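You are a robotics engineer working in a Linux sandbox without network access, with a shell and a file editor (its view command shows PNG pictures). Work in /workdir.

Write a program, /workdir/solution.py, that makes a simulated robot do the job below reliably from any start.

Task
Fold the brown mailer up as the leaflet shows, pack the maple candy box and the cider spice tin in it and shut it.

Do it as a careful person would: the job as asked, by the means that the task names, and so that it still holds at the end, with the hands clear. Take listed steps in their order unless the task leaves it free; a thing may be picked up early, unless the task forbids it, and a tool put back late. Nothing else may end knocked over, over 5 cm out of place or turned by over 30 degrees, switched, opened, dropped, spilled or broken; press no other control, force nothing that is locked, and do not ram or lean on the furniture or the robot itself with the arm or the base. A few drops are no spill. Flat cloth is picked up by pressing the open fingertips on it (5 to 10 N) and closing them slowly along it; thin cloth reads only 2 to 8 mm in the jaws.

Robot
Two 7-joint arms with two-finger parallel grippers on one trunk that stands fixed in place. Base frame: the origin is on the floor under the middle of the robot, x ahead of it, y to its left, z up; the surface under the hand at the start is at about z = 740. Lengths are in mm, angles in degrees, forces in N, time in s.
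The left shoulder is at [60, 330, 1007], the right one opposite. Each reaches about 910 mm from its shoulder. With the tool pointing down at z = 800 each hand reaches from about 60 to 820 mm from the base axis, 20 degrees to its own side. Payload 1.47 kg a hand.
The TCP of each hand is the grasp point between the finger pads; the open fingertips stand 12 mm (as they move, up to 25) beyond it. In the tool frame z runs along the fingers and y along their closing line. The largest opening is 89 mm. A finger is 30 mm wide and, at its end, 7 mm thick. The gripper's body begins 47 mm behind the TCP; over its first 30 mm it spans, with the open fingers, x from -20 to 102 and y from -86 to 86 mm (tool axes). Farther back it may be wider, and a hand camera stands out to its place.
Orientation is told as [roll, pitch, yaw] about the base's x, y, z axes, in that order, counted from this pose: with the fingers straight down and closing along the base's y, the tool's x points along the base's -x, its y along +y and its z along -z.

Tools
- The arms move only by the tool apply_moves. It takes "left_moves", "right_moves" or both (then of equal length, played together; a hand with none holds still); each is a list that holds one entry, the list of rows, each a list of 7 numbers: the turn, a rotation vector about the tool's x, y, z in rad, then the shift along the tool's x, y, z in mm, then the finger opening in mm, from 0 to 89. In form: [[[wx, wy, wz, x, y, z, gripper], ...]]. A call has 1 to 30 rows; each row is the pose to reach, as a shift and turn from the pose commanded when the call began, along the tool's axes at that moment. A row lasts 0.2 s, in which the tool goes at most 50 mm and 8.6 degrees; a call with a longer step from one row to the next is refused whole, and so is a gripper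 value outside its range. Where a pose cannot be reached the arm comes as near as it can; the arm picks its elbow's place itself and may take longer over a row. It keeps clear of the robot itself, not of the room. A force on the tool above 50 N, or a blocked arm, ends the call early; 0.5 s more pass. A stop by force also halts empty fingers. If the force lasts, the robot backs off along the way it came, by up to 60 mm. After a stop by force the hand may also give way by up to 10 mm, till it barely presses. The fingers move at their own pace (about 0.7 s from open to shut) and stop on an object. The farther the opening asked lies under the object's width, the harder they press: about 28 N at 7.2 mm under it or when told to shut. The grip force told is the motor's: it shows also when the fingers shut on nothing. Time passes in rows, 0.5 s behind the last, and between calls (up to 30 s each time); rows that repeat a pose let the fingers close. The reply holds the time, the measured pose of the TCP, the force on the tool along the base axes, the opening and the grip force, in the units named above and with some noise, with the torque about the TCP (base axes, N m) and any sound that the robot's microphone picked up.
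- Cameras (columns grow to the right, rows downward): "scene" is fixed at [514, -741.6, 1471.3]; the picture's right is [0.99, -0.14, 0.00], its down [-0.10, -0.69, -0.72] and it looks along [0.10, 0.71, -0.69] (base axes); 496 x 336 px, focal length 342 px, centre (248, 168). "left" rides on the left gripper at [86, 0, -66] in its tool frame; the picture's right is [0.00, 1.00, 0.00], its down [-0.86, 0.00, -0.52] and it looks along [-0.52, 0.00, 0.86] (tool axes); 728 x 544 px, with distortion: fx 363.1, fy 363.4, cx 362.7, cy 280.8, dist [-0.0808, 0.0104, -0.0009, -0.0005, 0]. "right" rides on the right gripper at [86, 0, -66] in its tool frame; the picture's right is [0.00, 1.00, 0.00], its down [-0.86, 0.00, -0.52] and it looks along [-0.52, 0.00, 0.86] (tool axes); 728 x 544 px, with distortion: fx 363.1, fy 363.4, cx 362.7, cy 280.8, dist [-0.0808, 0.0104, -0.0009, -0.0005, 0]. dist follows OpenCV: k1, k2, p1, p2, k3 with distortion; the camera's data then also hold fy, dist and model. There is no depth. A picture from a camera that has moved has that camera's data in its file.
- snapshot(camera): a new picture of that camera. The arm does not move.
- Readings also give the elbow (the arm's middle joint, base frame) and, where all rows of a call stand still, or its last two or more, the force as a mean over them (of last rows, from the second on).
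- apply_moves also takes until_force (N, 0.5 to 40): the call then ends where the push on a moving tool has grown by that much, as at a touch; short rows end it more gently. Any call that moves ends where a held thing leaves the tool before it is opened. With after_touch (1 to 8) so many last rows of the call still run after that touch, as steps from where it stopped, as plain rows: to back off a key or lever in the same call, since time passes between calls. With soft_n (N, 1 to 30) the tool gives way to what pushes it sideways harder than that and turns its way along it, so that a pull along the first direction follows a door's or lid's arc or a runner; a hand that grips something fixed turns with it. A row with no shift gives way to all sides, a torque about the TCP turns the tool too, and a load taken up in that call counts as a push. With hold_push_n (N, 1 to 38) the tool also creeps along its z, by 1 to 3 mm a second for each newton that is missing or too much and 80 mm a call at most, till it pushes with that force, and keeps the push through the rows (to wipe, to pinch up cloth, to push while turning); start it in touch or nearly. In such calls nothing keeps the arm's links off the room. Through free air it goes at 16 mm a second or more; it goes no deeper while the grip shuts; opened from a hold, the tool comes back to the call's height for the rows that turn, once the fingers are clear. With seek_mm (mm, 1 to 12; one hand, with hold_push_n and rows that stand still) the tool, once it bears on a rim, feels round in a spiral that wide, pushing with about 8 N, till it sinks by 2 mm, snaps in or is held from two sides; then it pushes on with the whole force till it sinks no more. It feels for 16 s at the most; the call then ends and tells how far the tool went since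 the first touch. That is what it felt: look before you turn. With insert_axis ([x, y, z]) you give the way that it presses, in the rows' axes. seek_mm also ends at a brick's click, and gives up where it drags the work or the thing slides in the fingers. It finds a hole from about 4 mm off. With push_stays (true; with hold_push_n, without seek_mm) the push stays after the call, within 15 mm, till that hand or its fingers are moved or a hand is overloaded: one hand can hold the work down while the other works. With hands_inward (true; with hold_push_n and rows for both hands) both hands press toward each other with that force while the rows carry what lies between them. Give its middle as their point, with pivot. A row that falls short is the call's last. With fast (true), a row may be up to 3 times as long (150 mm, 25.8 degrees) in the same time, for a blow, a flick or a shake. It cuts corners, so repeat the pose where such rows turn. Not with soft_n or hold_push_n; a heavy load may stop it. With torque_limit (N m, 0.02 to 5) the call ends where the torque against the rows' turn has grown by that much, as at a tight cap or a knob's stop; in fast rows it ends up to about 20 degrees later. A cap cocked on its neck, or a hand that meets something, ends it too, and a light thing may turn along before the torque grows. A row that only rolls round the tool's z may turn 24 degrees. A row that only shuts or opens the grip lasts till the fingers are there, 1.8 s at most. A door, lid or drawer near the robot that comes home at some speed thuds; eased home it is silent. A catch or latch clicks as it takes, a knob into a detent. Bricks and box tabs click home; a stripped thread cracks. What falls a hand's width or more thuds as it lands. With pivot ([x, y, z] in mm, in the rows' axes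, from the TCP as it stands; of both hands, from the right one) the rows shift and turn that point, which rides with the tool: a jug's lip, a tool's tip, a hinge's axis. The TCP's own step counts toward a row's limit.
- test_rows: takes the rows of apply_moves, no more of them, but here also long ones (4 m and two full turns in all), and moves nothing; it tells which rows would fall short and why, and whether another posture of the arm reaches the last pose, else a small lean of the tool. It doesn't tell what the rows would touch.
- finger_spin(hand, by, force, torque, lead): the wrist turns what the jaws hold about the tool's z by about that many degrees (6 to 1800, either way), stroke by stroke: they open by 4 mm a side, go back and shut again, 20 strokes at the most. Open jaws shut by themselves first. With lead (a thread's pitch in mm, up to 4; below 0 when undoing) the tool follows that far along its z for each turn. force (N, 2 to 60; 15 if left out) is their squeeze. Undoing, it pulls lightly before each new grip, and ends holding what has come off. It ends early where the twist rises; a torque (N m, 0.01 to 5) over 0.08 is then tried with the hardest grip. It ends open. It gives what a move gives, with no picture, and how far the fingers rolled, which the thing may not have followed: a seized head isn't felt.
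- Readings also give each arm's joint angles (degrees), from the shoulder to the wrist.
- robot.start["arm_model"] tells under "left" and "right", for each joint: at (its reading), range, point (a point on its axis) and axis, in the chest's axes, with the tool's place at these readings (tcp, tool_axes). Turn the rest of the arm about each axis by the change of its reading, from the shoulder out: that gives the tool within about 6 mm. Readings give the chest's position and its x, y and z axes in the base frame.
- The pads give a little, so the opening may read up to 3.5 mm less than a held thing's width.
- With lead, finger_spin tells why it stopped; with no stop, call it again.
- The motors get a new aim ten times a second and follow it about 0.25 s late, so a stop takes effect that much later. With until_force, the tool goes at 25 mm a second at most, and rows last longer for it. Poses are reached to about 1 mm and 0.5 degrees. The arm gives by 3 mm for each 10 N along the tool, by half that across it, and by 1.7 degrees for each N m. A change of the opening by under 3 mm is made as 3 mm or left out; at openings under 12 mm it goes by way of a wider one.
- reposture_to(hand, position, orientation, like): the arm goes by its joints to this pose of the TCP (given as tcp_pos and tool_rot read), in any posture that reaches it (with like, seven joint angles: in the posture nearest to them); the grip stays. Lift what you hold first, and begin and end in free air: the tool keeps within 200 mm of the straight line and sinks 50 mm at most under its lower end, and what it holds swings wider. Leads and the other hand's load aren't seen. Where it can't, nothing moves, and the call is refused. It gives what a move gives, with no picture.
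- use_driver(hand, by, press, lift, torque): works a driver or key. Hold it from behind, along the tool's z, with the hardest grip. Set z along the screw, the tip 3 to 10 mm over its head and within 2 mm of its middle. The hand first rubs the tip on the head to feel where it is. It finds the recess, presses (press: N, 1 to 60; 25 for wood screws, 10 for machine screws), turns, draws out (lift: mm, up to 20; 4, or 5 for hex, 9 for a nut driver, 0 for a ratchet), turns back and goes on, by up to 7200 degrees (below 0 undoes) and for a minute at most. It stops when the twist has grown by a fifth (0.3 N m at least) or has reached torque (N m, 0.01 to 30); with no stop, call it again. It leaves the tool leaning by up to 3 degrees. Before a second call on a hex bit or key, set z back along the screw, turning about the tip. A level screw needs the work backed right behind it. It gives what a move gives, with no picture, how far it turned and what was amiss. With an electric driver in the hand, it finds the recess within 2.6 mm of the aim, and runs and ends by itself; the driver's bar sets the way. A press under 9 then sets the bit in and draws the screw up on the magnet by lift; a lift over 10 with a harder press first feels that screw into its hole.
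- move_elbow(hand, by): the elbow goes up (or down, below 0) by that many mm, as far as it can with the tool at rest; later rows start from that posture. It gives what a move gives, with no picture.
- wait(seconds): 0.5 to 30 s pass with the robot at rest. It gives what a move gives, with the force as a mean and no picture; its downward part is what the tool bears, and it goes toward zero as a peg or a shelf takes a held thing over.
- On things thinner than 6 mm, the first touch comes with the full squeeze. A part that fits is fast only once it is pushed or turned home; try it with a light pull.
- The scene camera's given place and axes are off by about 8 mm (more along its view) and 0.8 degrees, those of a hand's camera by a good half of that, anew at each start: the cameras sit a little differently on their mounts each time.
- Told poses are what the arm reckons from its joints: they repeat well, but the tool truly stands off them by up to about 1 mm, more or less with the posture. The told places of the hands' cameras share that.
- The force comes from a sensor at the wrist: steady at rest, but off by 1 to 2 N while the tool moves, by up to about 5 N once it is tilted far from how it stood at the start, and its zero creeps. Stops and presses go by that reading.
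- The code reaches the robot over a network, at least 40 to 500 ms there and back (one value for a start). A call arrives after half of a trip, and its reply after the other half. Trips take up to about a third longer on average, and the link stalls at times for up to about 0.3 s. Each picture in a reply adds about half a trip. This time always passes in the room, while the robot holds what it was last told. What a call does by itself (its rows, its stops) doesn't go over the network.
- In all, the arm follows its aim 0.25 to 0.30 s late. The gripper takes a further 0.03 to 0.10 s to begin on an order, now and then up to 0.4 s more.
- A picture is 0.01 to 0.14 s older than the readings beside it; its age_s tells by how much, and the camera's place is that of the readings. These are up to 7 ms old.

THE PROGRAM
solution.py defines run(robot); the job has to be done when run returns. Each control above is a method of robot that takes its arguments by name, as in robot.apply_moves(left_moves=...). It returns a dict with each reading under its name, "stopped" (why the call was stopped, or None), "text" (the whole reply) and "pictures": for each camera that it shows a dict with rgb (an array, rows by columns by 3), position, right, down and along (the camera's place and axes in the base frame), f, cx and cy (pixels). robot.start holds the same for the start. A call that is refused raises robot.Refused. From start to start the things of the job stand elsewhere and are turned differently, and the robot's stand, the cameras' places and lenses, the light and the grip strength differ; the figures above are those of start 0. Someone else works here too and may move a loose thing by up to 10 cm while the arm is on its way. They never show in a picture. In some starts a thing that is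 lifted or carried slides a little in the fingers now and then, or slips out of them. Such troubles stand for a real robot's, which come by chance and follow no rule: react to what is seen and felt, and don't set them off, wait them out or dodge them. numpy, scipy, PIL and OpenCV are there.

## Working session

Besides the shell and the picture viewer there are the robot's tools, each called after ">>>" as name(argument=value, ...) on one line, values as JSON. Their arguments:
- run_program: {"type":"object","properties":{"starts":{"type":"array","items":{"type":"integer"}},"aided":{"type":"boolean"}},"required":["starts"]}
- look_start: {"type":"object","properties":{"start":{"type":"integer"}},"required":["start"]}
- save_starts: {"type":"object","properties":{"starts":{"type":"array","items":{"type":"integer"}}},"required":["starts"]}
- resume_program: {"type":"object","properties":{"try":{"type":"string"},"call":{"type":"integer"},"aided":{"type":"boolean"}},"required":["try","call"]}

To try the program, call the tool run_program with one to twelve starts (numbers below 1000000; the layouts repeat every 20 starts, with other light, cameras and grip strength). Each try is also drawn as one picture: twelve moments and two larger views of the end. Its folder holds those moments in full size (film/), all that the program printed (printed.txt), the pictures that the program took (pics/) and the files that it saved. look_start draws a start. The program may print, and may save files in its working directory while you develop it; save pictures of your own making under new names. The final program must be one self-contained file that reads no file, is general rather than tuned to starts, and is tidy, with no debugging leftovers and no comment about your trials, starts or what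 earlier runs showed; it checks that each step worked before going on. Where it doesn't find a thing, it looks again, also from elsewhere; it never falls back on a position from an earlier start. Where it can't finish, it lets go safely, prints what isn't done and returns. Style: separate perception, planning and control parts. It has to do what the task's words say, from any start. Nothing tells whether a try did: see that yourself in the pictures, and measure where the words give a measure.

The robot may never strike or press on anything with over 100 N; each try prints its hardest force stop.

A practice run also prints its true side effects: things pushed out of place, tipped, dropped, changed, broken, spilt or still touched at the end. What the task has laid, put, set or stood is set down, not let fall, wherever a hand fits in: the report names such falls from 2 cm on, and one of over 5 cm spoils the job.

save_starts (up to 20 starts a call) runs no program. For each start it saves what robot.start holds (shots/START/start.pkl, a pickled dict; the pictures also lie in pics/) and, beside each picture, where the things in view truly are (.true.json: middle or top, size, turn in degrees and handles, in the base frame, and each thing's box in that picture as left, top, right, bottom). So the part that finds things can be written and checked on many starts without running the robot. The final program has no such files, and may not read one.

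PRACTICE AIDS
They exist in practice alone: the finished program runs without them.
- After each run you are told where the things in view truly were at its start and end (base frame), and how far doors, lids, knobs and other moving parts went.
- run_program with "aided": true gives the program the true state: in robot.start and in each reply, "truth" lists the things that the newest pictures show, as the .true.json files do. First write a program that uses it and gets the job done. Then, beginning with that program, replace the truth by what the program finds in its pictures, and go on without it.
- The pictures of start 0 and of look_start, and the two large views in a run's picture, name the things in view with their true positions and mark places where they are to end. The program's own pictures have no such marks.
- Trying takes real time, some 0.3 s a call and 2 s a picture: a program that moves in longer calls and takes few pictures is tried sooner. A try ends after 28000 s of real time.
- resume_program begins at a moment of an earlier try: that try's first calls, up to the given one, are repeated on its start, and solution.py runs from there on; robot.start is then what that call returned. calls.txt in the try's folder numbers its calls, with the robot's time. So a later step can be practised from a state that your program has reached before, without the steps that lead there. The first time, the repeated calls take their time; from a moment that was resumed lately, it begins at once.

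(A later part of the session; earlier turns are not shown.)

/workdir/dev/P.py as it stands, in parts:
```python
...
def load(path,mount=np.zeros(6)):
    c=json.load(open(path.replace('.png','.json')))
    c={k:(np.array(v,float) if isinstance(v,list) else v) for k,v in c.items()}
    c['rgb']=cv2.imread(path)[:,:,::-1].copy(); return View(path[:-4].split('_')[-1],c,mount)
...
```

```bash
cd /workdir; cat dev/fake.py dev/P.py dev/kin.py dev/sheet.py; cat dev/lib.py; cat dev/all*.py; cat solution.py; nproc
```

```text
"""dry-run robot: IK along the rows, joint ranges, hand-hand / table clearance"""
import sys,pickle,json,importlib.util
sys.path.insert(0,'/workdir/dev')
from lib import *
from kin import Arm
import model,cv2
from scipy.spatial import cKDTree
def boxpts(x,y,z,s=9):
    g=np.meshgrid(*[np.linspace(a,b,max(2,int((b-a)/s)+1)) for a,b in (x,y,z)],indexing='ij')
    P=np.stack([a.ravel() for a in g],1); lo=P.min(0); hi=P.max(0)
    return P[((P==lo)|(P==hi)).any(1)]
_c={}
def hand_pts(g):
    g=int(round(g/4)*4)
    if g in _c: return _c[g]
    L=reach_of(g); parts={}
    for s in (-1,1):
        m=V(1,s,1)
        parts['pad%d'%s]=boxpts((-15,15),(g/2,g/2+7),(L-41,L),5)*m
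        parts['bar%d'%s]=boxpts((-9,9),(g/2+7,g/2+12),(L-41,L-6),5)*m
        parts['knuckle%d'%s]=np.vstack([boxpts((-16,16),(g/2+4,g/2+18),(L-52,L-41)),boxpts((-12,12),(g/2+10,g/2+26),(L-60,L-48)),boxpts((-12,12),(g/2+18,g/2+34),(L-68,L-55)),boxpts((-8,8),(g/2+20,g/2+40),(L-90,L-66))])*m
    parts['body']=np.vstack([boxpts((-21,21),(-40,40),(-80,-48)),boxpts((-30,30),(-42,42),(-150,-80))]); parts['box']=boxpts((-57,-30),(-20,20),(-130,-88))
    parts['cam']=boxpts((68,104),(-16,16),(-92,-56)); parts['stalk']=np.linspace((86,0,-80),(35,0,-150),10)
    a=np.linspace(0,2*np.pi,24); parts['wrist']=np.array([(42*np.cos(t),42*np.sin(t),z) for t in a for z in range(-290,-149,14)])
    N=np.concatenate([[k]*len(v) for k,v in parts.items()]); _c[g]=(np.vstack(list(parts.values())),N); return _c[g]
class Fake:
    class Refused(Exception): pass
    def __init__(s,i,edge=440,verbose=True):
        d=pickle.load(open(f'/workdir/shots/{i}/start.pkl','rb')); s.edge=edge; s.verbose=verbose
        T={}
        for c in ['scene','left','right']:
            for t in json.load(open(f'/workdir/shots/{i}/pics/000_{c}.true.json'))['things']: T[t['name']]=t
        s.truth=list(T.values()); d['truth']=s.truth; s.start=d; s.t=0; s.n=0; s.fake=True
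        s.arm={h:Arm(d,h) for h in ('left','right')}; s.q={h:s.arm[h].q0.copy() for h in s.arm}
        s.pose={h:s.arm[h].fk(s.q[h])[:2] for h in s.arm}; s.g={h:89 for h in s.arm}; s.tag=''; s.floor=743
    def reply(s,stopped=None):
        r={'t':s.t,'stopped':stopped,'text':'t: 0','pictures':{},'truth':s.truth}
        for h in s.arm:
            p,R=s.pose[h]; r.update({h+'_tcp_pos':np.round(p,1).tolist(),h+'_tool_rot':np.round(to_rpy(R),2).tolist(),h+'_force':[0,0,0],h+'_ft_torque':[0,0,0],h+'_gripper_width':s.g[h],h+'_grip_force':0,h+'_joint angles':np.round(s.q[h]).tolist()})
        return r
    def cloud(s,h):
        P,N=hand_pts(s.g[h]); p,R=s.pose[h]; return p+P@R.T,N
    def apply_moves(s,left_moves=None,right_moves=None,until_force=None,**kw):
        mv={h:m[0] for h,m in (('left',left_moves),('right',right_moves)) if m}; p0=dict(s.pose); s.n+=1
        n=len(next(iter(mv.values()))); stopped=None; worst={h:(999,0,0,(999,'')) for h in mv}; gap=(999,'')
        assert n<=30
        for i in range(n):
            for h,m in mv.items():
                r=np.array(m[i]); p,R=p0[h]; p=p+R@r[3:6]; R=R@Rot.from_rotvec(r[:3]).as_matrix()
                assert np.linalg.norm(p-s.pose[h][0])<=50.01 and (ang(R,s.pose[h][1])<=8.6 or (ang(R,s.pose[h][1])<24 and R[:,2]@s.pose[h][1][:,2]>0.99999)),(s.n,i)
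                s.pose[h]=(p,R); s.g[h]=r[6]; a=s.arm[h]
                q,ep,er=a.ik(p,R,s.q[h],margin=1); s.q[h]=q
                mg=np.minimum(q-a.lim[:,0],a.lim[:,1]-q); P,N=s.cloud(h)
                k=(P[:,0]>s.edge); low=(P[k,2].min()-740,N[k][P[k,2].argmin()]) if k.any() else (999,'')
                w=worst[h]; worst[h]=((mg.min(),mg.argmin()+1) if mg.min()<w[0] else w[:2])+(max(w[2],ep+er),min(w[3],low))
                if until_force and P[:,2].min()<=s.floor and i>0: stopped='touch'
            (P,N),(Q,M)=s.cloud('left'),s.cloud('right'); dd,j=cKDTree(P).query(Q,distance_upper_bound=120); k=dd.argmin()
            if dd[k]<gap[0]: gap=(dd[k],N[j[k]]+'/'+M[k])
            s.t+=0.2
            if stopped: break
        s.t+=0.75
        if s.verbose: print(f'    #{s.n} t={s.t:.0f} n={n}',*[f"{h[0]}: J{w[1]}m{w[0]:.0f}{' MISS%.0f'%w[2] if w[2]>1 else ''} low{w[3][0]:.0f}{w[3][1]} q{s.q[h].round().astype(int).tolist()}".replace(', ',',') for h,w in worst.items()],f'gap{gap[0]:.0f}{gap[1]}' if gap[0]<70 else '')
        return s.reply(stopped)
    def check(s,F,ang,tag='',lim=6,pic=False):
        o=[];C=[]
        for h in s.arm:
            P,N=s.cloud(h); P=(P-F.C)@F.R; C.append(P)
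            for k,(d,i) in model.dist(P,ang).items():
                if d<lim: o.append(f'{h[0]}.{N[i]}/{k}:{d:.0f}')
        print('      chk',tag,*o)
        if pic:
            s.ims=getattr(s,'ims',[])+[model.draw(ang,C)]; cv2.imwrite('/workdir/pics/a.png',np.vstack(s.ims))
    def reposture_to(s,hand,position,orientation,like=None):
        a=s.arm[hand]; p=V(*position); R=rpy(*orientation); q0=s.q[hand]
        q,ep,er=a.ik(p,R,like if like is not None else q0,it=100); s.q[hand]=q; s.pose[hand]=(p,R); s.n+=1; s.t+=3
        if s.verbose: print(f'    #{s.n} repost {hand} {q.round().astype(int).tolist()} err {ep:.0f}')
        return s.reply()
    def wait(s,seconds): s.t+=seconds+.2; return s.reply()
    def snapshot(s,camera): return {'pictures':{camera:s.start['pictures'][camera]},'text':''}
if __name__=='__main__':
    sp=importlib.util.spec_from_file_location('sol',sys.argv[3] if len(sys.argv)>3 else '/workdir/solution.py'); m=importlib.util.module_from_spec(sp); sp.loader.exec_module(m)
    m.run(Fake(int(sys.argv[1]),float(sys.argv[2]) if len(sys.argv)>2 else 440))
import json,glob,os,pickle,time
exec(open('/workdir/src/a_geometry.py').read()+open('/workdir/src/b_perception.py').read())
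np.set_printoptions(precision=1,suppress=True,linewidth=200)
def load(path,mount=np.zeros(6)):
    c=json.load(open(path.replace('.png','.json')))
    c={k:(np.array(v,float) if isinstance(v,list) else v) for k,v in c.items()}
    c['rgb']=cv2.imread(path)[:,:,::-1].copy(); return View(path[:-4].split('_')[-1],c,mount)
def truth0(i):
    T={}
    for c in ['scene','left','right']:
        for t in json.load(open(f'/workdir/shots/{i}/pics/000_{c}.true.json'))['things']: T[t['name']]=t
    return T
def fs(F): return 'None' if F is None else '(%.1f %.1f %.1f)'%(*F.origin[:2],F.yaw)
def draw(view,shape,edge,sc=1):
    im=np.ascontiguousarray(view.picture['rgb'][:,:,::-1]); im=cv2.resize(im,None,fx=sc,fy=sc,interpolation=cv2.INTER_CUBIC)
    o=Outline(view,shape,edge,6); w=(o.strengths*np.exp(-.5*(o.offsets/2)**2)).max(1) if len(o.pixels) else []
    for p,g,k in zip(o.pixels,o.on_green,w):
        cv2.circle(im,tuple(np.round((p+.5)*sc*16-8).astype(int).tolist()),16,((255,0,0) if g else (255,255,0)) if k>.2 else (0,0,255),-1,cv2.LINE_AA,4)
    return im
import numpy as np, math
from scipy.spatial.transform import Rotation as Rot
def _rod(a,t):
    K=np.array([[0,-a[2],a[1]],[a[2],0,-a[0]],[-a[1],a[0],0]]); return np.eye(3)+math.sin(t)*K+(1-math.cos(t))*K@K
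class Arm:
    def __init__(s,start,h):
        m=start['arm_model'][h]; c=np.array(start['chest position'])
        s.q0=np.array(m['at']); s.lim=np.array(m['range']); s.pt=np.array(m['point'])+c
        s.ax=np.array(m['axis']); s.ax/=np.linalg.norm(s.ax,axis=1)[:,None]
        s.tcp=np.array(m['tcp'])+c; s.R=Rot.from_matrix(np.array(m['tool_axes']).T).as_matrix()
    def fk(s,q):
        R=np.eye(3); t=np.zeros(3); P=[];A=[]
        for i in range(7):
            P.append(R@s.pt[i]+t); A.append(R@s.ax[i])
            r=_rod(s.ax[i],math.radians(q[i]-s.q0[i])); t=t+R@(s.pt[i]-r@s.pt[i]); R=R@r
        return R@s.tcp+t,R@s.R,np.array(P),np.array(A)
    def ik(s,p,R,q,it=60,qref=None,margin=3):
        q=np.array(q,float)
        for k in range(it):
            pp,RR,P,A=s.fk(q)
            e=np.r_[(p-pp)/300,Rot.from_matrix(R@RR.T).as_rotvec()]
            if np.linalg.norm(e)<1e-4 and (qref is None or k>15): break
            J=np.vstack([np.cross(A,pp-P).T/300,A.T])
            Ji=J.T@np.linalg.inv(J@J.T+1e-3*np.eye(6))
            d=Ji@e
            if qref is not None and k<it-15: d+=(np.eye(7)-Ji@J)@np.radians(qref-q)*0.3
            m=np.abs(d).max()
            if m>0.3: d*=0.3/m
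            q=np.clip(q+np.degrees(d),s.lim[:,0]+margin,s.lim[:,1]-margin)
        pp,RR,P,A=s.fk(q)
        return q,np.linalg.norm(p-pp),math.degrees(np.linalg.norm(Rot.from_matrix(R@RR.T).as_rotvec()))
import sys,glob,os
from PIL import Image, ImageDraw
# usage: sheet.py [run|last] cols scale [filter...]  
run=sys.argv[1]
if run=='last': run=sorted(glob.glob('/workdir/runs/*'))[-1]
else: run=glob.glob('/workdir/runs/'+run+'*')[0]
cols=int(sys.argv[2]); sc=float(sys.argv[3])
fs=[f for f in sorted(glob.glob(run+'/pics/*.png')) if not os.path.basename(f).startswith('000_')]
if len(sys.argv)>4:
    a=sys.argv[4]
    if ':' in a:
        i,j=a.split(':'); fs=fs[int(i) if i else None:int(j) if j else None]
    else: fs=[f for f in fs if any(k in os.path.basename(f) for k in sys.argv[4:])]
w,h=int(728*sc),int(544*sc)
W=Image.new('RGB',(w*cols,h*((len(fs)+cols-1)//cols)))
for k,f in enumerate(fs):
    im=Image.open(f).convert('RGB')
    if 'scene' in f: im=im.resize((w,int(w*336/496)),Image.LANCZOS)
    else: im=im.resize((w,h),Image.LANCZOS)
    ImageDraw.Draw(im).text((4,4),os.path.basename(f)[:-4],fill=(255,255,0))
    W.paste(im,(w*(k%cols),h*(k//cols)))
W.save('/workdir/pics/a.png'); print(run,len(fs),W.size)
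import numpy as np, math, json, pickle, time
from scipy.spatial.transform import Rotation as Rot
np.set_printoptions(precision=1,suppress=True,linewidth=200)
R0=np.diag([-1.,1.,-1.])
def rpy(r=0,p=0,y=0): return Rot.from_euler('xyz',[r,p,y],degrees=True).as_matrix()@R0
def to_rpy(R): return Rot.from_matrix(R@R0.T).as_euler('xyz',degrees=True)
def rot(axis,deg):
    a=np.array(axis,float); return Rot.from_rotvec(a/np.linalg.norm(a)*math.radians(deg)).as_matrix()
def V(*a): return np.array(a,float)
X,Y,Z=np.eye(3)
def ang(Ra,Rb): return math.degrees(np.linalg.norm(Rot.from_matrix(Ra.T@Rb).as_rotvec()))
SHORT={'front wall':'FW','back wall':'BW','left front ear':'LFE','right front ear':'RFE','left back ear':'LBE','right back ear':'RBE','left outer wall':'LO','left wall top':'LT','left inner wall':'LI','right outer wall':'RO','right wall top':'RT','right inner wall':'RI','lid':'LID','left lid wing':'LW','right lid wing':'RW','tuck flap':'TF'}
class Bot:
    def __init__(s,robot):
        s.r=robot; s.last=robot.start; s.cmd={}; s.grip={}; s.truth={}; s.fresh={}; s.n=0
        s.take(robot.start)
        for h in ('left','right'):
            s.cmd[h]=s.meas(h); s.grip[h]=min(89,max(0,s.last[h+'_gripper_width']))
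    def take(s,rep):
        if 'left_tcp_pos' in rep: s.last=rep
        tr=rep.get('truth')
        if tr:
            s.fresh={t['name']:t for t in tr}
            s.truth.update(s.fresh)
        return rep
    def meas(s,h): return V(*s.last[h+'_tcp_pos']), rpy(*s.last[h+'_tool_rot'])
    def force(s,h): return V(*s.last[h+'_force'])
    def snap(s,c): s.n+=1; return s.take(s.r.snapshot(camera=c))
    def interp(s,h,wps,v=40,w=7.5):
        p,R=s.cmd[h]; g=s.grip[h]; out=[]
        for wp in wps:
            p1=p if wp[0] is None else V(*wp[0]); R1=R if wp[1] is None else wp[1]; g1=g if wp[2] is None else wp[2]
            vv=wp[3] if len(wp)>3 else v
            rv=Rot.from_matrix(R.T@R1).as_rotvec()
            n=max(1,math.ceil(np.linalg.norm(p1-p)/vv-1e-6),math.ceil(math.degrees(np.linalg.norm(rv))/w-1e-6))
            for i in range(1,n+1):
                out.append((p+(p1-p)*i/n,R@Rot.from_rotvec(rv*i/n).as_matrix(),g+(g1-g)*i/n))
            p,R,g=p1,R1,g1
        return out
    def rows(s,h,path):
        p0,R0_=s.cmd[h]
        return [[*map(float,Rot.from_matrix(R0_.T@R).as_rotvec()),*map(float,R0_.T@(p-p0)),float(g)] for p,R,g in path]
    def play(s,paths,**kw):
        n=max(len(p) for p in paths.values())
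        paths={h:p+[p[-1]]*(n-len(p)) for h,p in paths.items()}
        for i in range(0,n,30):
            a={h+'_moves':[s.rows(h,p[i:i+30])] for h,p in paths.items()}
            s.n+=1
            rep=s.take(s.r.apply_moves(**a,**kw))
            for h,p in paths.items():
                e=p[i:i+30][-1]; s.cmd[h]=(e[0],e[1]); s.grip[h]=e[2]
            extra=[l for l in rep['text'].split('\n') if not any(l.startswith(k) for k in ('t:','left_','right_','chest','left joints allow','right joints allow'))]
            extra=[l.split('; the commanded')[0].replace('the force on the tool changed by as much as was asked','touch') for l in extra]
            extra=[l for l in extra if not l.startswith('stops so far')]
            if extra: print('  NOTE',s.n,extra)
            if rep['stopped'] and 'limit' in rep['stopped']: raise SystemExit('force stop')
            if rep['stopped']:
                for h in paths: s.cmd[h]=s.meas(h)
                if 'left the tool' in rep['stopped'] and not getattr(s,'carrying',0):
                    k=int(rep['text'].split('stopped in row ')[1].split()[0])
                    return s.play({h:p[i+k-1:] for h,p in paths.items()},**kw)
                break
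            bad=False
            for h in paths:
                p,R=s.meas(h)
                if np.linalg.norm(p-s.cmd[h][0])>3+0.6*np.linalg.norm(s.force(h)) or ang(R,s.cmd[h][1])>3:
                    if not kw: print('  SHORT',h,p-s.cmd[h][0],round(ang(R,s.cmd[h][1]),1),s.last[h+'_joint angles'])
                    s.cmd[h]=(p,R); bad=True
            if bad: break
        return rep
    def go(s,h,*wps,v=40,**kw):
        return s.play({h:s.interp(h,wps,v)},**kw)
    def go2(s,l,r,v=40,**kw):
        return s.play({'left':s.interp('left',l,v),'right':s.interp('right',r,v)},**kw)
    def repost(s,h,p,R,like=None):
        s.n+=1
        kw={} if like is None else {'like':[float(a) for a in like]}
        rep=s.take(s.r.reposture_to(hand=h,position=[float(a) for a in p],orientation=[float(a) for a in to_rpy(R)],**kw))
        s.cmd[h]=s.meas(h); return rep
    def st(s,h,tag=''):
        L=s.last; p,R=s.meas(h)
        print(f"[{s.n}] {tag} t={L['t']:.1f} {h[0]}",L[h+'_tcp_pos'],'err',np.round(p-s.cmd[h][0],1),'rot',L[h+'_tool_rot'],'F',L[h+'_force'],'w',L[h+'_gripper_width'],'J',[round(a) for a in L[h+'_joint angles']])
    def tr(s,tag=''):
        if isfake(s): return
        o=[]
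        for n,k in SHORT.items():
            t=s.fresh.get('brown mailer '+n)
            if t and abs(t['now'])>0.5: o.append(f"{k}={t['now']:.0f}")
        print(f'[{s.n}] {tag}',' '.join(x for x in o if not getattr(s,'only',None) or x.split('=')[0] in s.only))

def reach_of(g): return float(np.interp(g,[0,15,30,45,60,75,89],[23.8,24.3,24.1,22.8,20.4,16.6,11.5]))
class Frame:
    """box frame: u to the back, v to the left, w up from the table top"""
    def __init__(s,x,y,yaw,z=740.): s.C=V(x,y,z); s.yaw=yaw; s.R=rot(Z,yaw)
    def p(s,u,v,w): return s.C+s.R@V(u,v,w)
    def inv(s,p): return s.R.T@(np.array(p)-s.C)
    def tip(s,u,v,w,R,g=0,sp=None):
        Rw=s.R@R
        wp=(s.p(u,v,w)-reach_of(g)*Rw[:,2],Rw,g)
        return wp if sp is None else wp+(sp,)
    def where(s,b,h):
        p,R=b.meas(h); return s.inv(p+reach_of(b.grip[h])*R[:,2])
def true_frame(b):
    T=b.fresh; m=T['brown mailer']; yaw=m['yaw']+90
    A=[];B=[]
    for n,uv in {'front wall':(-54,0),'back wall':(54,0),'left outer wall':(0,98),'right outer wall':(0,-98)}.items():
        t=T.get('brown mailer '+n)
        if t: A.append(uv); B.append(t['pivot'][:2])
    A.append((0,0)); B.append(m['centre'][:2])
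    A=np.array(A,float);B=np.array(B,float)
    if len(A)>=4:
        a=A-A.mean(0); c=B-B.mean(0); y2=math.degrees(math.atan2((a[:,0]*c[:,1]-a[:,1]*c[:,0]).sum(),(a*c).sum()))
        yaw=float(np.clip(y2,yaw-.5,yaw+.5))
    C=B.mean(0)-(rot(Z,yaw)[:2,:2]@A.mean(0))
    print('frame',C,round(yaw,1))
    return Frame(C[0],C[1],yaw)
def rep(b,F,h,tag=''):
    L=b.last
    print(f"[{b.n}] {tag} {h[0]} tip",F.where(b,h),'F',F.R.T@b.force(h),'w',L[h+'_gripper_width'])
def up(b,h,dz,v=40): return b.go(h,(b.cmd[h][0]+[0,0,dz],None,None),v=v)
def shift(b,h,d,v=40,**kw): return b.go(h,(b.cmd[h][0]+d,None,None),v=v,**kw)
def press(b,h,N,d=-Z,k=0.4,tol=1.5,maxstep=5):
    for i in range(8):
        f=-b.force(h)@d
        if abs(f-N)<tol: break
        shift(b,h,d*float(np.clip((N-f)*k,-maxstep,maxstep)),v=3)
    return -b.force(h)@d
def A(b,k):
    for n,s in SHORT.items():
        if s==k:
            t=b.fresh.get('brown mailer '+n); return None if t is None else t['now']
def hold(b,h,N,rows=3):
    r=b.go(h,*[(None,None,None)]*rows,hold_push_n=N,push_stays=True)
    b.cmd[h]=b.meas(h); return r
def rep2(b,F,tag=''):
    if isfake(b): return
    m=b.fresh.get('brown mailer',{})
    print(f"[{b.n}] {tag}",*[f"{h[0]}{F.where(b,h)} F{F.R.T@b.force(h)}" for h in ('left','right')],m.get('centre'),m.get('yaw'),m.get('tilt'))
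def drag(b,h,F0,F1,uv,R,N=8):
    b.go(h,F0.tip(*uv,100,R,89),F0.tip(*uv,15,R,89))
    b.go(h,F0.tip(*uv,-5,R,89,3),until_force=3)
    w=F0.where(b,h)[2]
    b.go(h,(None,None,None),(None,None,None),hold_push_n=N); b.cmd[h]=b.meas(h)
    b.go(h,F1.tip(*uv,w,R,89,12),hold_push_n=N); b.cmd[h]=b.meas(h)
    up(b,h,30,v=10)
def tool(z,x):
    z=V(*z); z/=np.linalg.norm(z); x=V(*x); x=x-z*(x@z); x/=np.linalg.norm(x); return np.column_stack([x,np.cross(z,x),z])
def sd(a): return math.sin(math.radians(a))
def cd(a): return math.cos(math.radians(a))
def isfake(b): return 'fake' in vars(b.r)
def sync(b,h): b.cmd[h]=b.meas(h)
def holdv(b,h,N,rows=4):
    r=V(60,330 if h=='left' else -330,0)-b.cmd[h][0]; r[2]=0; d=-Z+0.6*r/np.linalg.norm(r); d/=np.linalg.norm(d)
    ax=b.cmd[h][1].T@d
    b.go(h,*[(None,None,None)]*rows,hold_push_n=float(-N*d[2]),push_stays=True,insert_axis=[float(a) for a in ax]); sync(b,h)
    b.pushdir=getattr(b,'pushdir',{}); b.pushdir[h]=d
def release(b,h):
    d=getattr(b,'pushdir',{}).get(h,-Z); p=b.cmd[h][0]
    b.go(h,(p-d*9,None,None,4),(p-d*9+[0,0,14],None,None,7),fast=False); sync(b,h)
def tf(b,F):
    return F if isfake(b) else true_frame(b)
def sols(h,p,R,n=30,start=0):
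    from kin import Arm
    d=pickle.load(open(f'/workdir/shots/{start}/start.pkl','rb'))
    a=Arm(d,h); rng=np.random.default_rng(0); out=[]
    for k in range(n):
        q=a.q0+rng.normal(0,50,7); q=np.clip(q,a.lim[:,0]+5,a.lim[:,1]-5)
        q,ep,er=a.ik(p,R,q,it=80)
        if ep<1 and er<.5:
            m=np.minimum(q-a.lim[:,0],a.lim[:,1]-q).min(); e=a.fk(q)[2][3]
            out.append((round(e[2]),round(m),q.round().astype(int).tolist()))
    return sorted(out,reverse=True)[:3]
def chk(b,F,ang,tag='',**k):
    if isfake(b): b.r.check(F,ang,tag,**k)
def natural(b,h,p,R,ref=None):
    from kin import Arm
    a=Arm(b.r.start,h); best=None
    az=math.degrees(math.atan2(p[1]-a.pt[0][1],p[0]-a.pt[0][0]))*a.ax[0][2]
    for j5,j6,j7 in ((0,70,-120),(0,70,0),(0,70,120),(80,80,-90),(-80,80,90),(80,80,90),(-80,80,-90),(50,60,-130),(-50,60,-130)):
        q0=V(az,10,0,110,j5,j6,j7) if ref is None else V(*ref)
        q,ep,er=a.ik(p,R,q0,it=80,qref=q0)
        if ep<1 and er<.5:
            c=300*(q[5]<5)+abs(q[2])+0.3*abs(q[4])+0.2*abs(q[6])+2*max(0,25-np.minimum(q-a.lim[:,0],a.lim[:,1]-q).min())
            if best is None or c<best[0]: best=(c,q)
    return best[1]
def repost(b,h,wp,ref=None):
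    return b.repost(h,wp[0],wp[1],natural(b,h,wp[0],wp[1],ref))
import sys
sys.path.insert(0,'/workdir/dev')
from stages import *
def run(robot):
    b=Bot(robot); F0=true_frame(b); robot.verbose=False
    F=Frame(EDGE+33,-20,0)
    stage_slide(b,F0,F); stage_back(b,F)
    stage_back2(b,F); stage_front(b,F)
    b.go('left',against(F,(-110,120,150),Z,RF))
    stage_ears(b,F,'left'); swap(b,F,'left',0,35,80); stage_ears(b,F,'right'); print('-----'); robot.verbose=True
    release(b,'left'); b.go('left',holder(F,'left',2,48,20,0),(None,None,None)); put_holder(b,F,'left',2,48,0)
    stage_right(b,F)
import sys
sys.path.insert(0,'/workdir/dev')
from lid import *
def run(robot):
    b=Bot(robot); F=Frame(462,-16,-2); G=Frame(540,0,0); base=dict(BOX); b.only='LID TF LW RW'.split()
    if isfake(b): repost(b,'left',F.tip(0,150,200,R0H,0)); repost(b,'right',F.tip(0,-150,200,R0H,0))
    b.grip['left']=b.grip['right']=0; b.snap('scene'); b.snap('left')
    stage_move(b,F,G); b.snap('left'); G=tf(b,G)
    floor_hold(b,G,'right',-20); stage_wing(b,G,'left',base); floor_leave(b,G,'right',-20)
    repost(b,'left',G.tip(-20,170,200,R0H,0)); floor_hold(b,G,'left',35); stage_wing(b,G,'right',base)
    stage_flap(b,G,base); b.go('right',G.tip(40,-220,230,rpy(0,0,90),0)); floor_leave(b,G,'left',35); b.snap('left'); b.snap('scene'); b.tr(); G=tf(b,G)
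    stage_pack(b,G,'left','maple candy box',3,base); b.snap('right'); stage_pack(b,G,'right','cider spice tin',19,base); b.snap('scene'); b.tr()
import sys
sys.path.insert(0,'/workdir/dev')
from lid import *
def run(robot):
    b=Bot(robot); G=Frame(540,-4,-4); base=dict(BOX,LID=-55,TF=64,LW=90,RW=95); b.only='LID TF LW RW'.split()
    if isfake(b): repost(b,'left',G.tip(-20,220,200,rpy(0,0,90),0)); repost(b,'right',G.tip(40,-220,230,rpy(0,0,90),0))
    b.grip['left']=b.grip['right']=0; b.go('left',G.tip(-20,220,200,rpy(0,0,0),0)); b.snap('scene'); b.snap('left'); G=tf(b,G)
    stage_pack(b,G,'right','cider spice tin',19,base); b.snap('left'); G=tf(b,G)
    side_hold(b,G); rep2(b,G,'hold'); chk(b,G,base,'hold')
    stage_close(b,G,base); release(b,'left'); b.go('left',G.tip(-20,190,200,RSH,0)); b.take(b.r.wait(seconds=3)); b.snap('scene'); b.tr()
import sys
sys.path.insert(0,'/workdir/dev')
from lid import *
def run(robot):
    b=Bot(robot); G=Frame(539.5,-4,-4); base=dict(BOX,LID=-55,TF=64,LW=90,RW=95); b.only='LID TF LW RW'.split()
    if isfake(b): side_hold(b,G); repost(b,'right',corner_grip(G,35,116))
    b.grip['left']=0; b.snap('right')
    stage_close2(b,G,base); release(b,'left'); b.go('left',G.tip(-20,190,200,RSH,0)); b.take(b.r.wait(seconds=20)); b.snap('scene'); b.tr()
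import sys
sys.path.insert(0,'/workdir/dev')
from lid import *
def run(robot):
    b=Bot(robot); G=Frame(539.5,-4,-4); base=dict(BOX,LID=-55,TF=64,LW=90,RW=95); b.only='LID TF LW RW'.split()
    if isfake(b): side_hold(b,G); repost(b,'right',corner_grip(G,35,116))
    b.grip['left']=0; b.snap('right')
    stage_close2(b,G,base); release(b,'left'); b.go('left',G.tip(-20,190,200,RSH,0)); b.take(b.r.wait(seconds=20)); b.snap('scene'); b.tr()
2
```

View /workdir/start0/pics/000_scene.png

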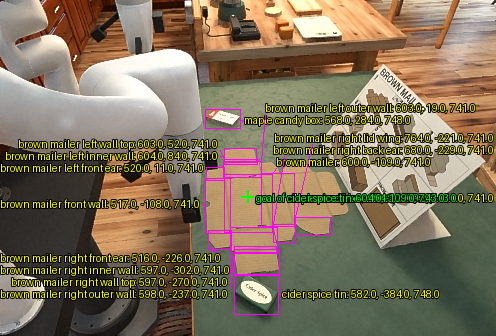

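```bash
cd /workdir; cat /tmp/t1.py; cat dev/model.py; ls runs/032_start0 runs/032_start0/pics; python3 - <<'E'
import json
t=json.load(open('shots/0/pics/000_scene.true.json'))
for x in t['things']: print({k:v for k,v in x.items() if k!='box'})
E
```

```text
import sys; sys.path.insert(0,'/workdir/dev')
from P import *
for i in range(20):
    T=truth0(i); vs=[load(f'shots/{i}/pics/000_{c}.png') for c in HANDS]; t0=time.time()
    F=locate_blank(vs,740); E=locate_table_edge(vs,740); m=T['brown mailer']
    s=f"{i} E{fs(E)}"
    if F:
        G,mt,q=calibrate(vs,F,E or Frame(400,0,740,0)); s+=f" d{vec(*F.origin[:2],F.yaw)-vec(*m['centre'][:2],m['yaw']+90)} cal{vec(*G.origin[:2],G.yaw)-vec(*m['centre'][:2],m['yaw']+90)} q{q:.2f}"
    for it in (CANDY,TIN):
        t=T[it.name]
        for v in vs:
            I=locate_item(v,it,740); s+=' '+(it.name[0]+('-' if I is None else str(vec(*(I.origin[:2]-t['centre'][:2]),wrap(I.yaw-t['yaw'],180)).round().astype(int))))
    print(s,'%.1fs'%(time.time()-t0))
from lib import *
import cv2
def _m(P,s): return [(u,v*s) for u,v in P]
PAN={'FL':(None,None,None,[(-54,-98),(54,-98),(54,98),(-54,98)]),
 'FW':('FL',(-54,0),(0,1),[(-54,-95),(-113,-95),(-113,95),(-54,95)]),
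 'BW':('FL',(54,0),(0,-1),[(54,-95),(113,-95),(113,95),(54,95)]),
 'LID':('BW',(113,0),(0,-1),[(113,-87.5),(217,-87.5),(217,87.5),(113,87.5)]),
 'TF':('LID',(217,0),(0,-1),[(217,-82.5),(252,-82.5),(264,-76),(270,-63),(270,63),(264,76),(252,82.5),(217,82.5)])}
for c,s in (('L',1),('R',-1)):
    ear=[(57,95),(57,145),(95,145),(110,119),(111,95)]
    PAN[c+'FE']=('FW',(0,95*s),(s,0),_m([(-u,v) for u,v in ear],s))
    PAN[c+'BE']=('BW',(0,95*s),(s,0),_m(ear,s))
    PAN[c+'O']=('FL',(0,98*s),(s,0),_m([(-55.5,98),(55.5,98),(55.5,157),(-55.5,157)],s))
    PAN[c+'T']=(c+'O',(0,157*s),(s,0),_m([(-53,157),(53,157),(53,164),(-53,164)],s))
    PAN[c+'I']=(c+'T',(0,164*s),(s,0),_m([(-51.5,164),(51.5,164),(48.3,221.5),(-48.3,221.5)],s))
    PAN[c+'W']=('LID',(0,87.5*s),(s,0),_m([(115,87.5),(130,112),(152,131),(197,130),(211,88)],s))
def poses(ang):
    T={}
    for k,(par,h,ax,_) in PAN.items():
        if par is None: T[k]=(np.eye(3),np.zeros(3)); continue
        r=rot((*ax,0),ang.get(k,0)); hp=V(*h,1.5); R,t=T[par]
        T[k]=(R@r,t+R@(hp-r@hp))
    return T
def polys(ang):
    T=poses(ang); return {k:np.array([(u,v,1.5) for u,v in PAN[k][3]])@T[k][0].T+T[k][1] for k in PAN}
def dist(P,ang):
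    """P in box frame -> {panel:(distance, index)}"""
    T=poses(ang); out={}
    for k in PAN:
        Q=(P-T[k][1])@T[k][0]; poly=np.array(PAN[k][3],float)
        e=np.roll(poly,-1,0)-poly; sg=np.sign((poly[:,0]*np.roll(poly[:,1],-1)-poly[:,1]*np.roll(poly[:,0],-1)).sum())
        n=np.stack([e[:,1],-e[:,0]],1)*sg; n/=np.linalg.norm(n,axis=1)[:,None]
        d2=np.maximum(0,(Q[:,:2]@n.T-(poly*n).sum(1)).max(1)); d=np.hypot(d2,Q[:,2]-1.5)-1.5
        out[k]=(d.min(),d.argmin())
    return out
def draw(ang,clouds,views=((0,2),(1,2),(1,0)),sc=1.1,size=420):
    ims=[]
    for a,b in views:
        im=np.full((size,size,3),255,np.uint8); c=V(20,0,100)
        px=lambda P:np.stack([size/2+(P[:,a]-c[a])*sc*(-1 if a==1 else 1),size/2-(P[:,b]-c[b])*sc],1).round().astype(np.int32)
        for P,col in zip(clouds,((255,150,150),(150,200,150))):
            for x,y in px(P): cv2.circle(im,(int(x),int(y)),1,col,-1)
        for k,P in polys(ang).items(): cv2.polylines(im,[px(P)],True,(0,60,160),1)
        ims.append(im)
    return np.hstack(ims)
runs/032_start0:
calls.txt
film
film.png
pics
printed.txt
solution.py

runs/032_start0/pics:
266_right.json
266_right.png
268_right.json
268_right.png
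272_right.json
272_right.png
276_right.json
276_right.png
280_right.json
280_right.png
285_scene.json
285_scene.png
{'name': 'brown mailer', 'centre': [600.0, -109.0, 741.0], 'size': [196.0, 108.0, 3.0], 'yaw': -91.0, 'tilt': 0, 'foot_top_z': [740.0, 743.0]}
{'name': 'maple candy box', 'centre': [568.0, 284.0, 748.0], 'size': [110.0, 55.0, 16.0], 'yaw': -34.0, 'tilt': 0, 'foot_top_z': [740.0, 756.0]}
{'name': 'brown mailer inside', 'top': [604.0, -109.0, 743.0], 'size': [152.0, 81.0], 'yaw': -91.0}
{'name': 'cider spice tin', 'centre': [582.0, -384.0, 748.0], 'size': [85.0, 52.0, 16.0], 'yaw': -41.0, 'tilt': 0, 'foot_top_z': [740.0, 756.0]}
{'name': 'brown mailer right front ear', 'centre': [516.0, -226.0, 741.0], 'handles': [[520.0, -245.0, 741.0]], 'moves': 'turns', 'axis': [-1.0, 0.02, 0.0], 'pivot': [514.0, -203.0, 741.0], 'now': -0.0, 'shut_open': [90.0, 0.0]}
{'name': 'brown mailer right inner wall', 'centre': [597.0, -302.0, 741.0], 'handles': [[596.0, -324.0, 741.0]], 'moves': 'turns', 'axis': [-1.0, 0.02, 0.0], 'pivot': [597.0, -273.0, 741.0], 'now': 0.0, 'shut_open': [90.0, 0.0]}
{'name': 'brown mailer right wall top', 'centre': [597.0, -270.0, 741.0], 'moves': 'turns', 'axis': [-1.0, 0.02, 0.0], 'pivot': [597.0, -266.0, 741.0], 'now': 0.0, 'shut_open': [90.0, 0.0]}
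{'name': 'brown mailer right outer wall', 'centre': [598.0, -237.0, 741.0], 'moves': 'turns', 'axis': [-1.0, 0.02, 0.0], 'pivot': [598.0, -207.0, 741.0], 'now': -0.0, 'shut_open': [90.0, 0.0]}
{'name': 'brown mailer front wall', 'centre': [517.0, -108.0, 741.0], 'moves': 'turns', 'axis': [0.02, 1.0, 0.0], 'pivot': [546.0, -108.0, 741.0], 'now': 0.0, 'shut_open': [90.0, 0.0]}
{'name': 'brown mailer right back ear', 'centre': [680.0, -229.0, 741.0], 'handles': [[676.0, -248.0, 741.0]], 'moves': 'turns', 'axis': [-1.0, 0.02, 0.0], 'pivot': [683.0, -206.0, 741.0], 'now': 0.0, 'shut_open': [90.0, 0.0]}
{'name': 'brown mailer back wall', 'centre': [684.0, -111.0, 741.0], 'moves': 'turns', 'axis': [-0.02, -1.0, 0.0], 'pivot': [654.0, -110.0, 741.0], 'now': -0.0, 'shut_open': [90.0, 0.0]}
{'name': 'brown mailer left front ear', 'centre': [520.0, 11.0, 741.0], 'handles': [[525.0, 29.0, 741.0]], 'moves': 'turns', 'axis': [1.0, -0.02, 0.0], 'pivot': [518.0, -13.0, 741.0], 'now': -0.0, 'shut_open': [90.0, 0.0]}
{'name': 'brown mailer right lid wing', 'centre': [764.0, -221.0, 741.0], 'handles': [[775.0, -242.0, 741.0]], 'moves': 'turns', 'axis': [-1.0, 0.02, 0.0], 'pivot': [762.0, -199.0, 741.0], 'now': 0.0, 'shut_open': [90.0, 0.0]}
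{'name': 'brown mailer left inner wall', 'centre': [604.0, 84.0, 741.0], 'handles': [[604.0, 105.0, 741.0]], 'moves': 'turns', 'axis': [1.0, -0.02, 0.0], 'pivot': [603.0, 55.0, 741.0], 'now': 0.0, 'shut_open': [90.0, 0.0]}
{'name': 'brown mailer left wall top', 'centre': [603.0, 52.0, 741.0], 'moves': 'turns', 'axis': [1.0, -0.02, 0.0], 'pivot': [603.0, 48.0, 741.0], 'now': 0.0, 'shut_open': [90.0, 0.0]}
{'name': 'brown mailer left outer wall', 'centre': [603.0, 19.0, 741.0], 'moves': 'turns', 'axis': [1.0, -0.02, 0.0], 'pivot': [602.0, -11.0, 741.0], 'now': -0.0, 'shut_open': [90.0, 0.0]}
```

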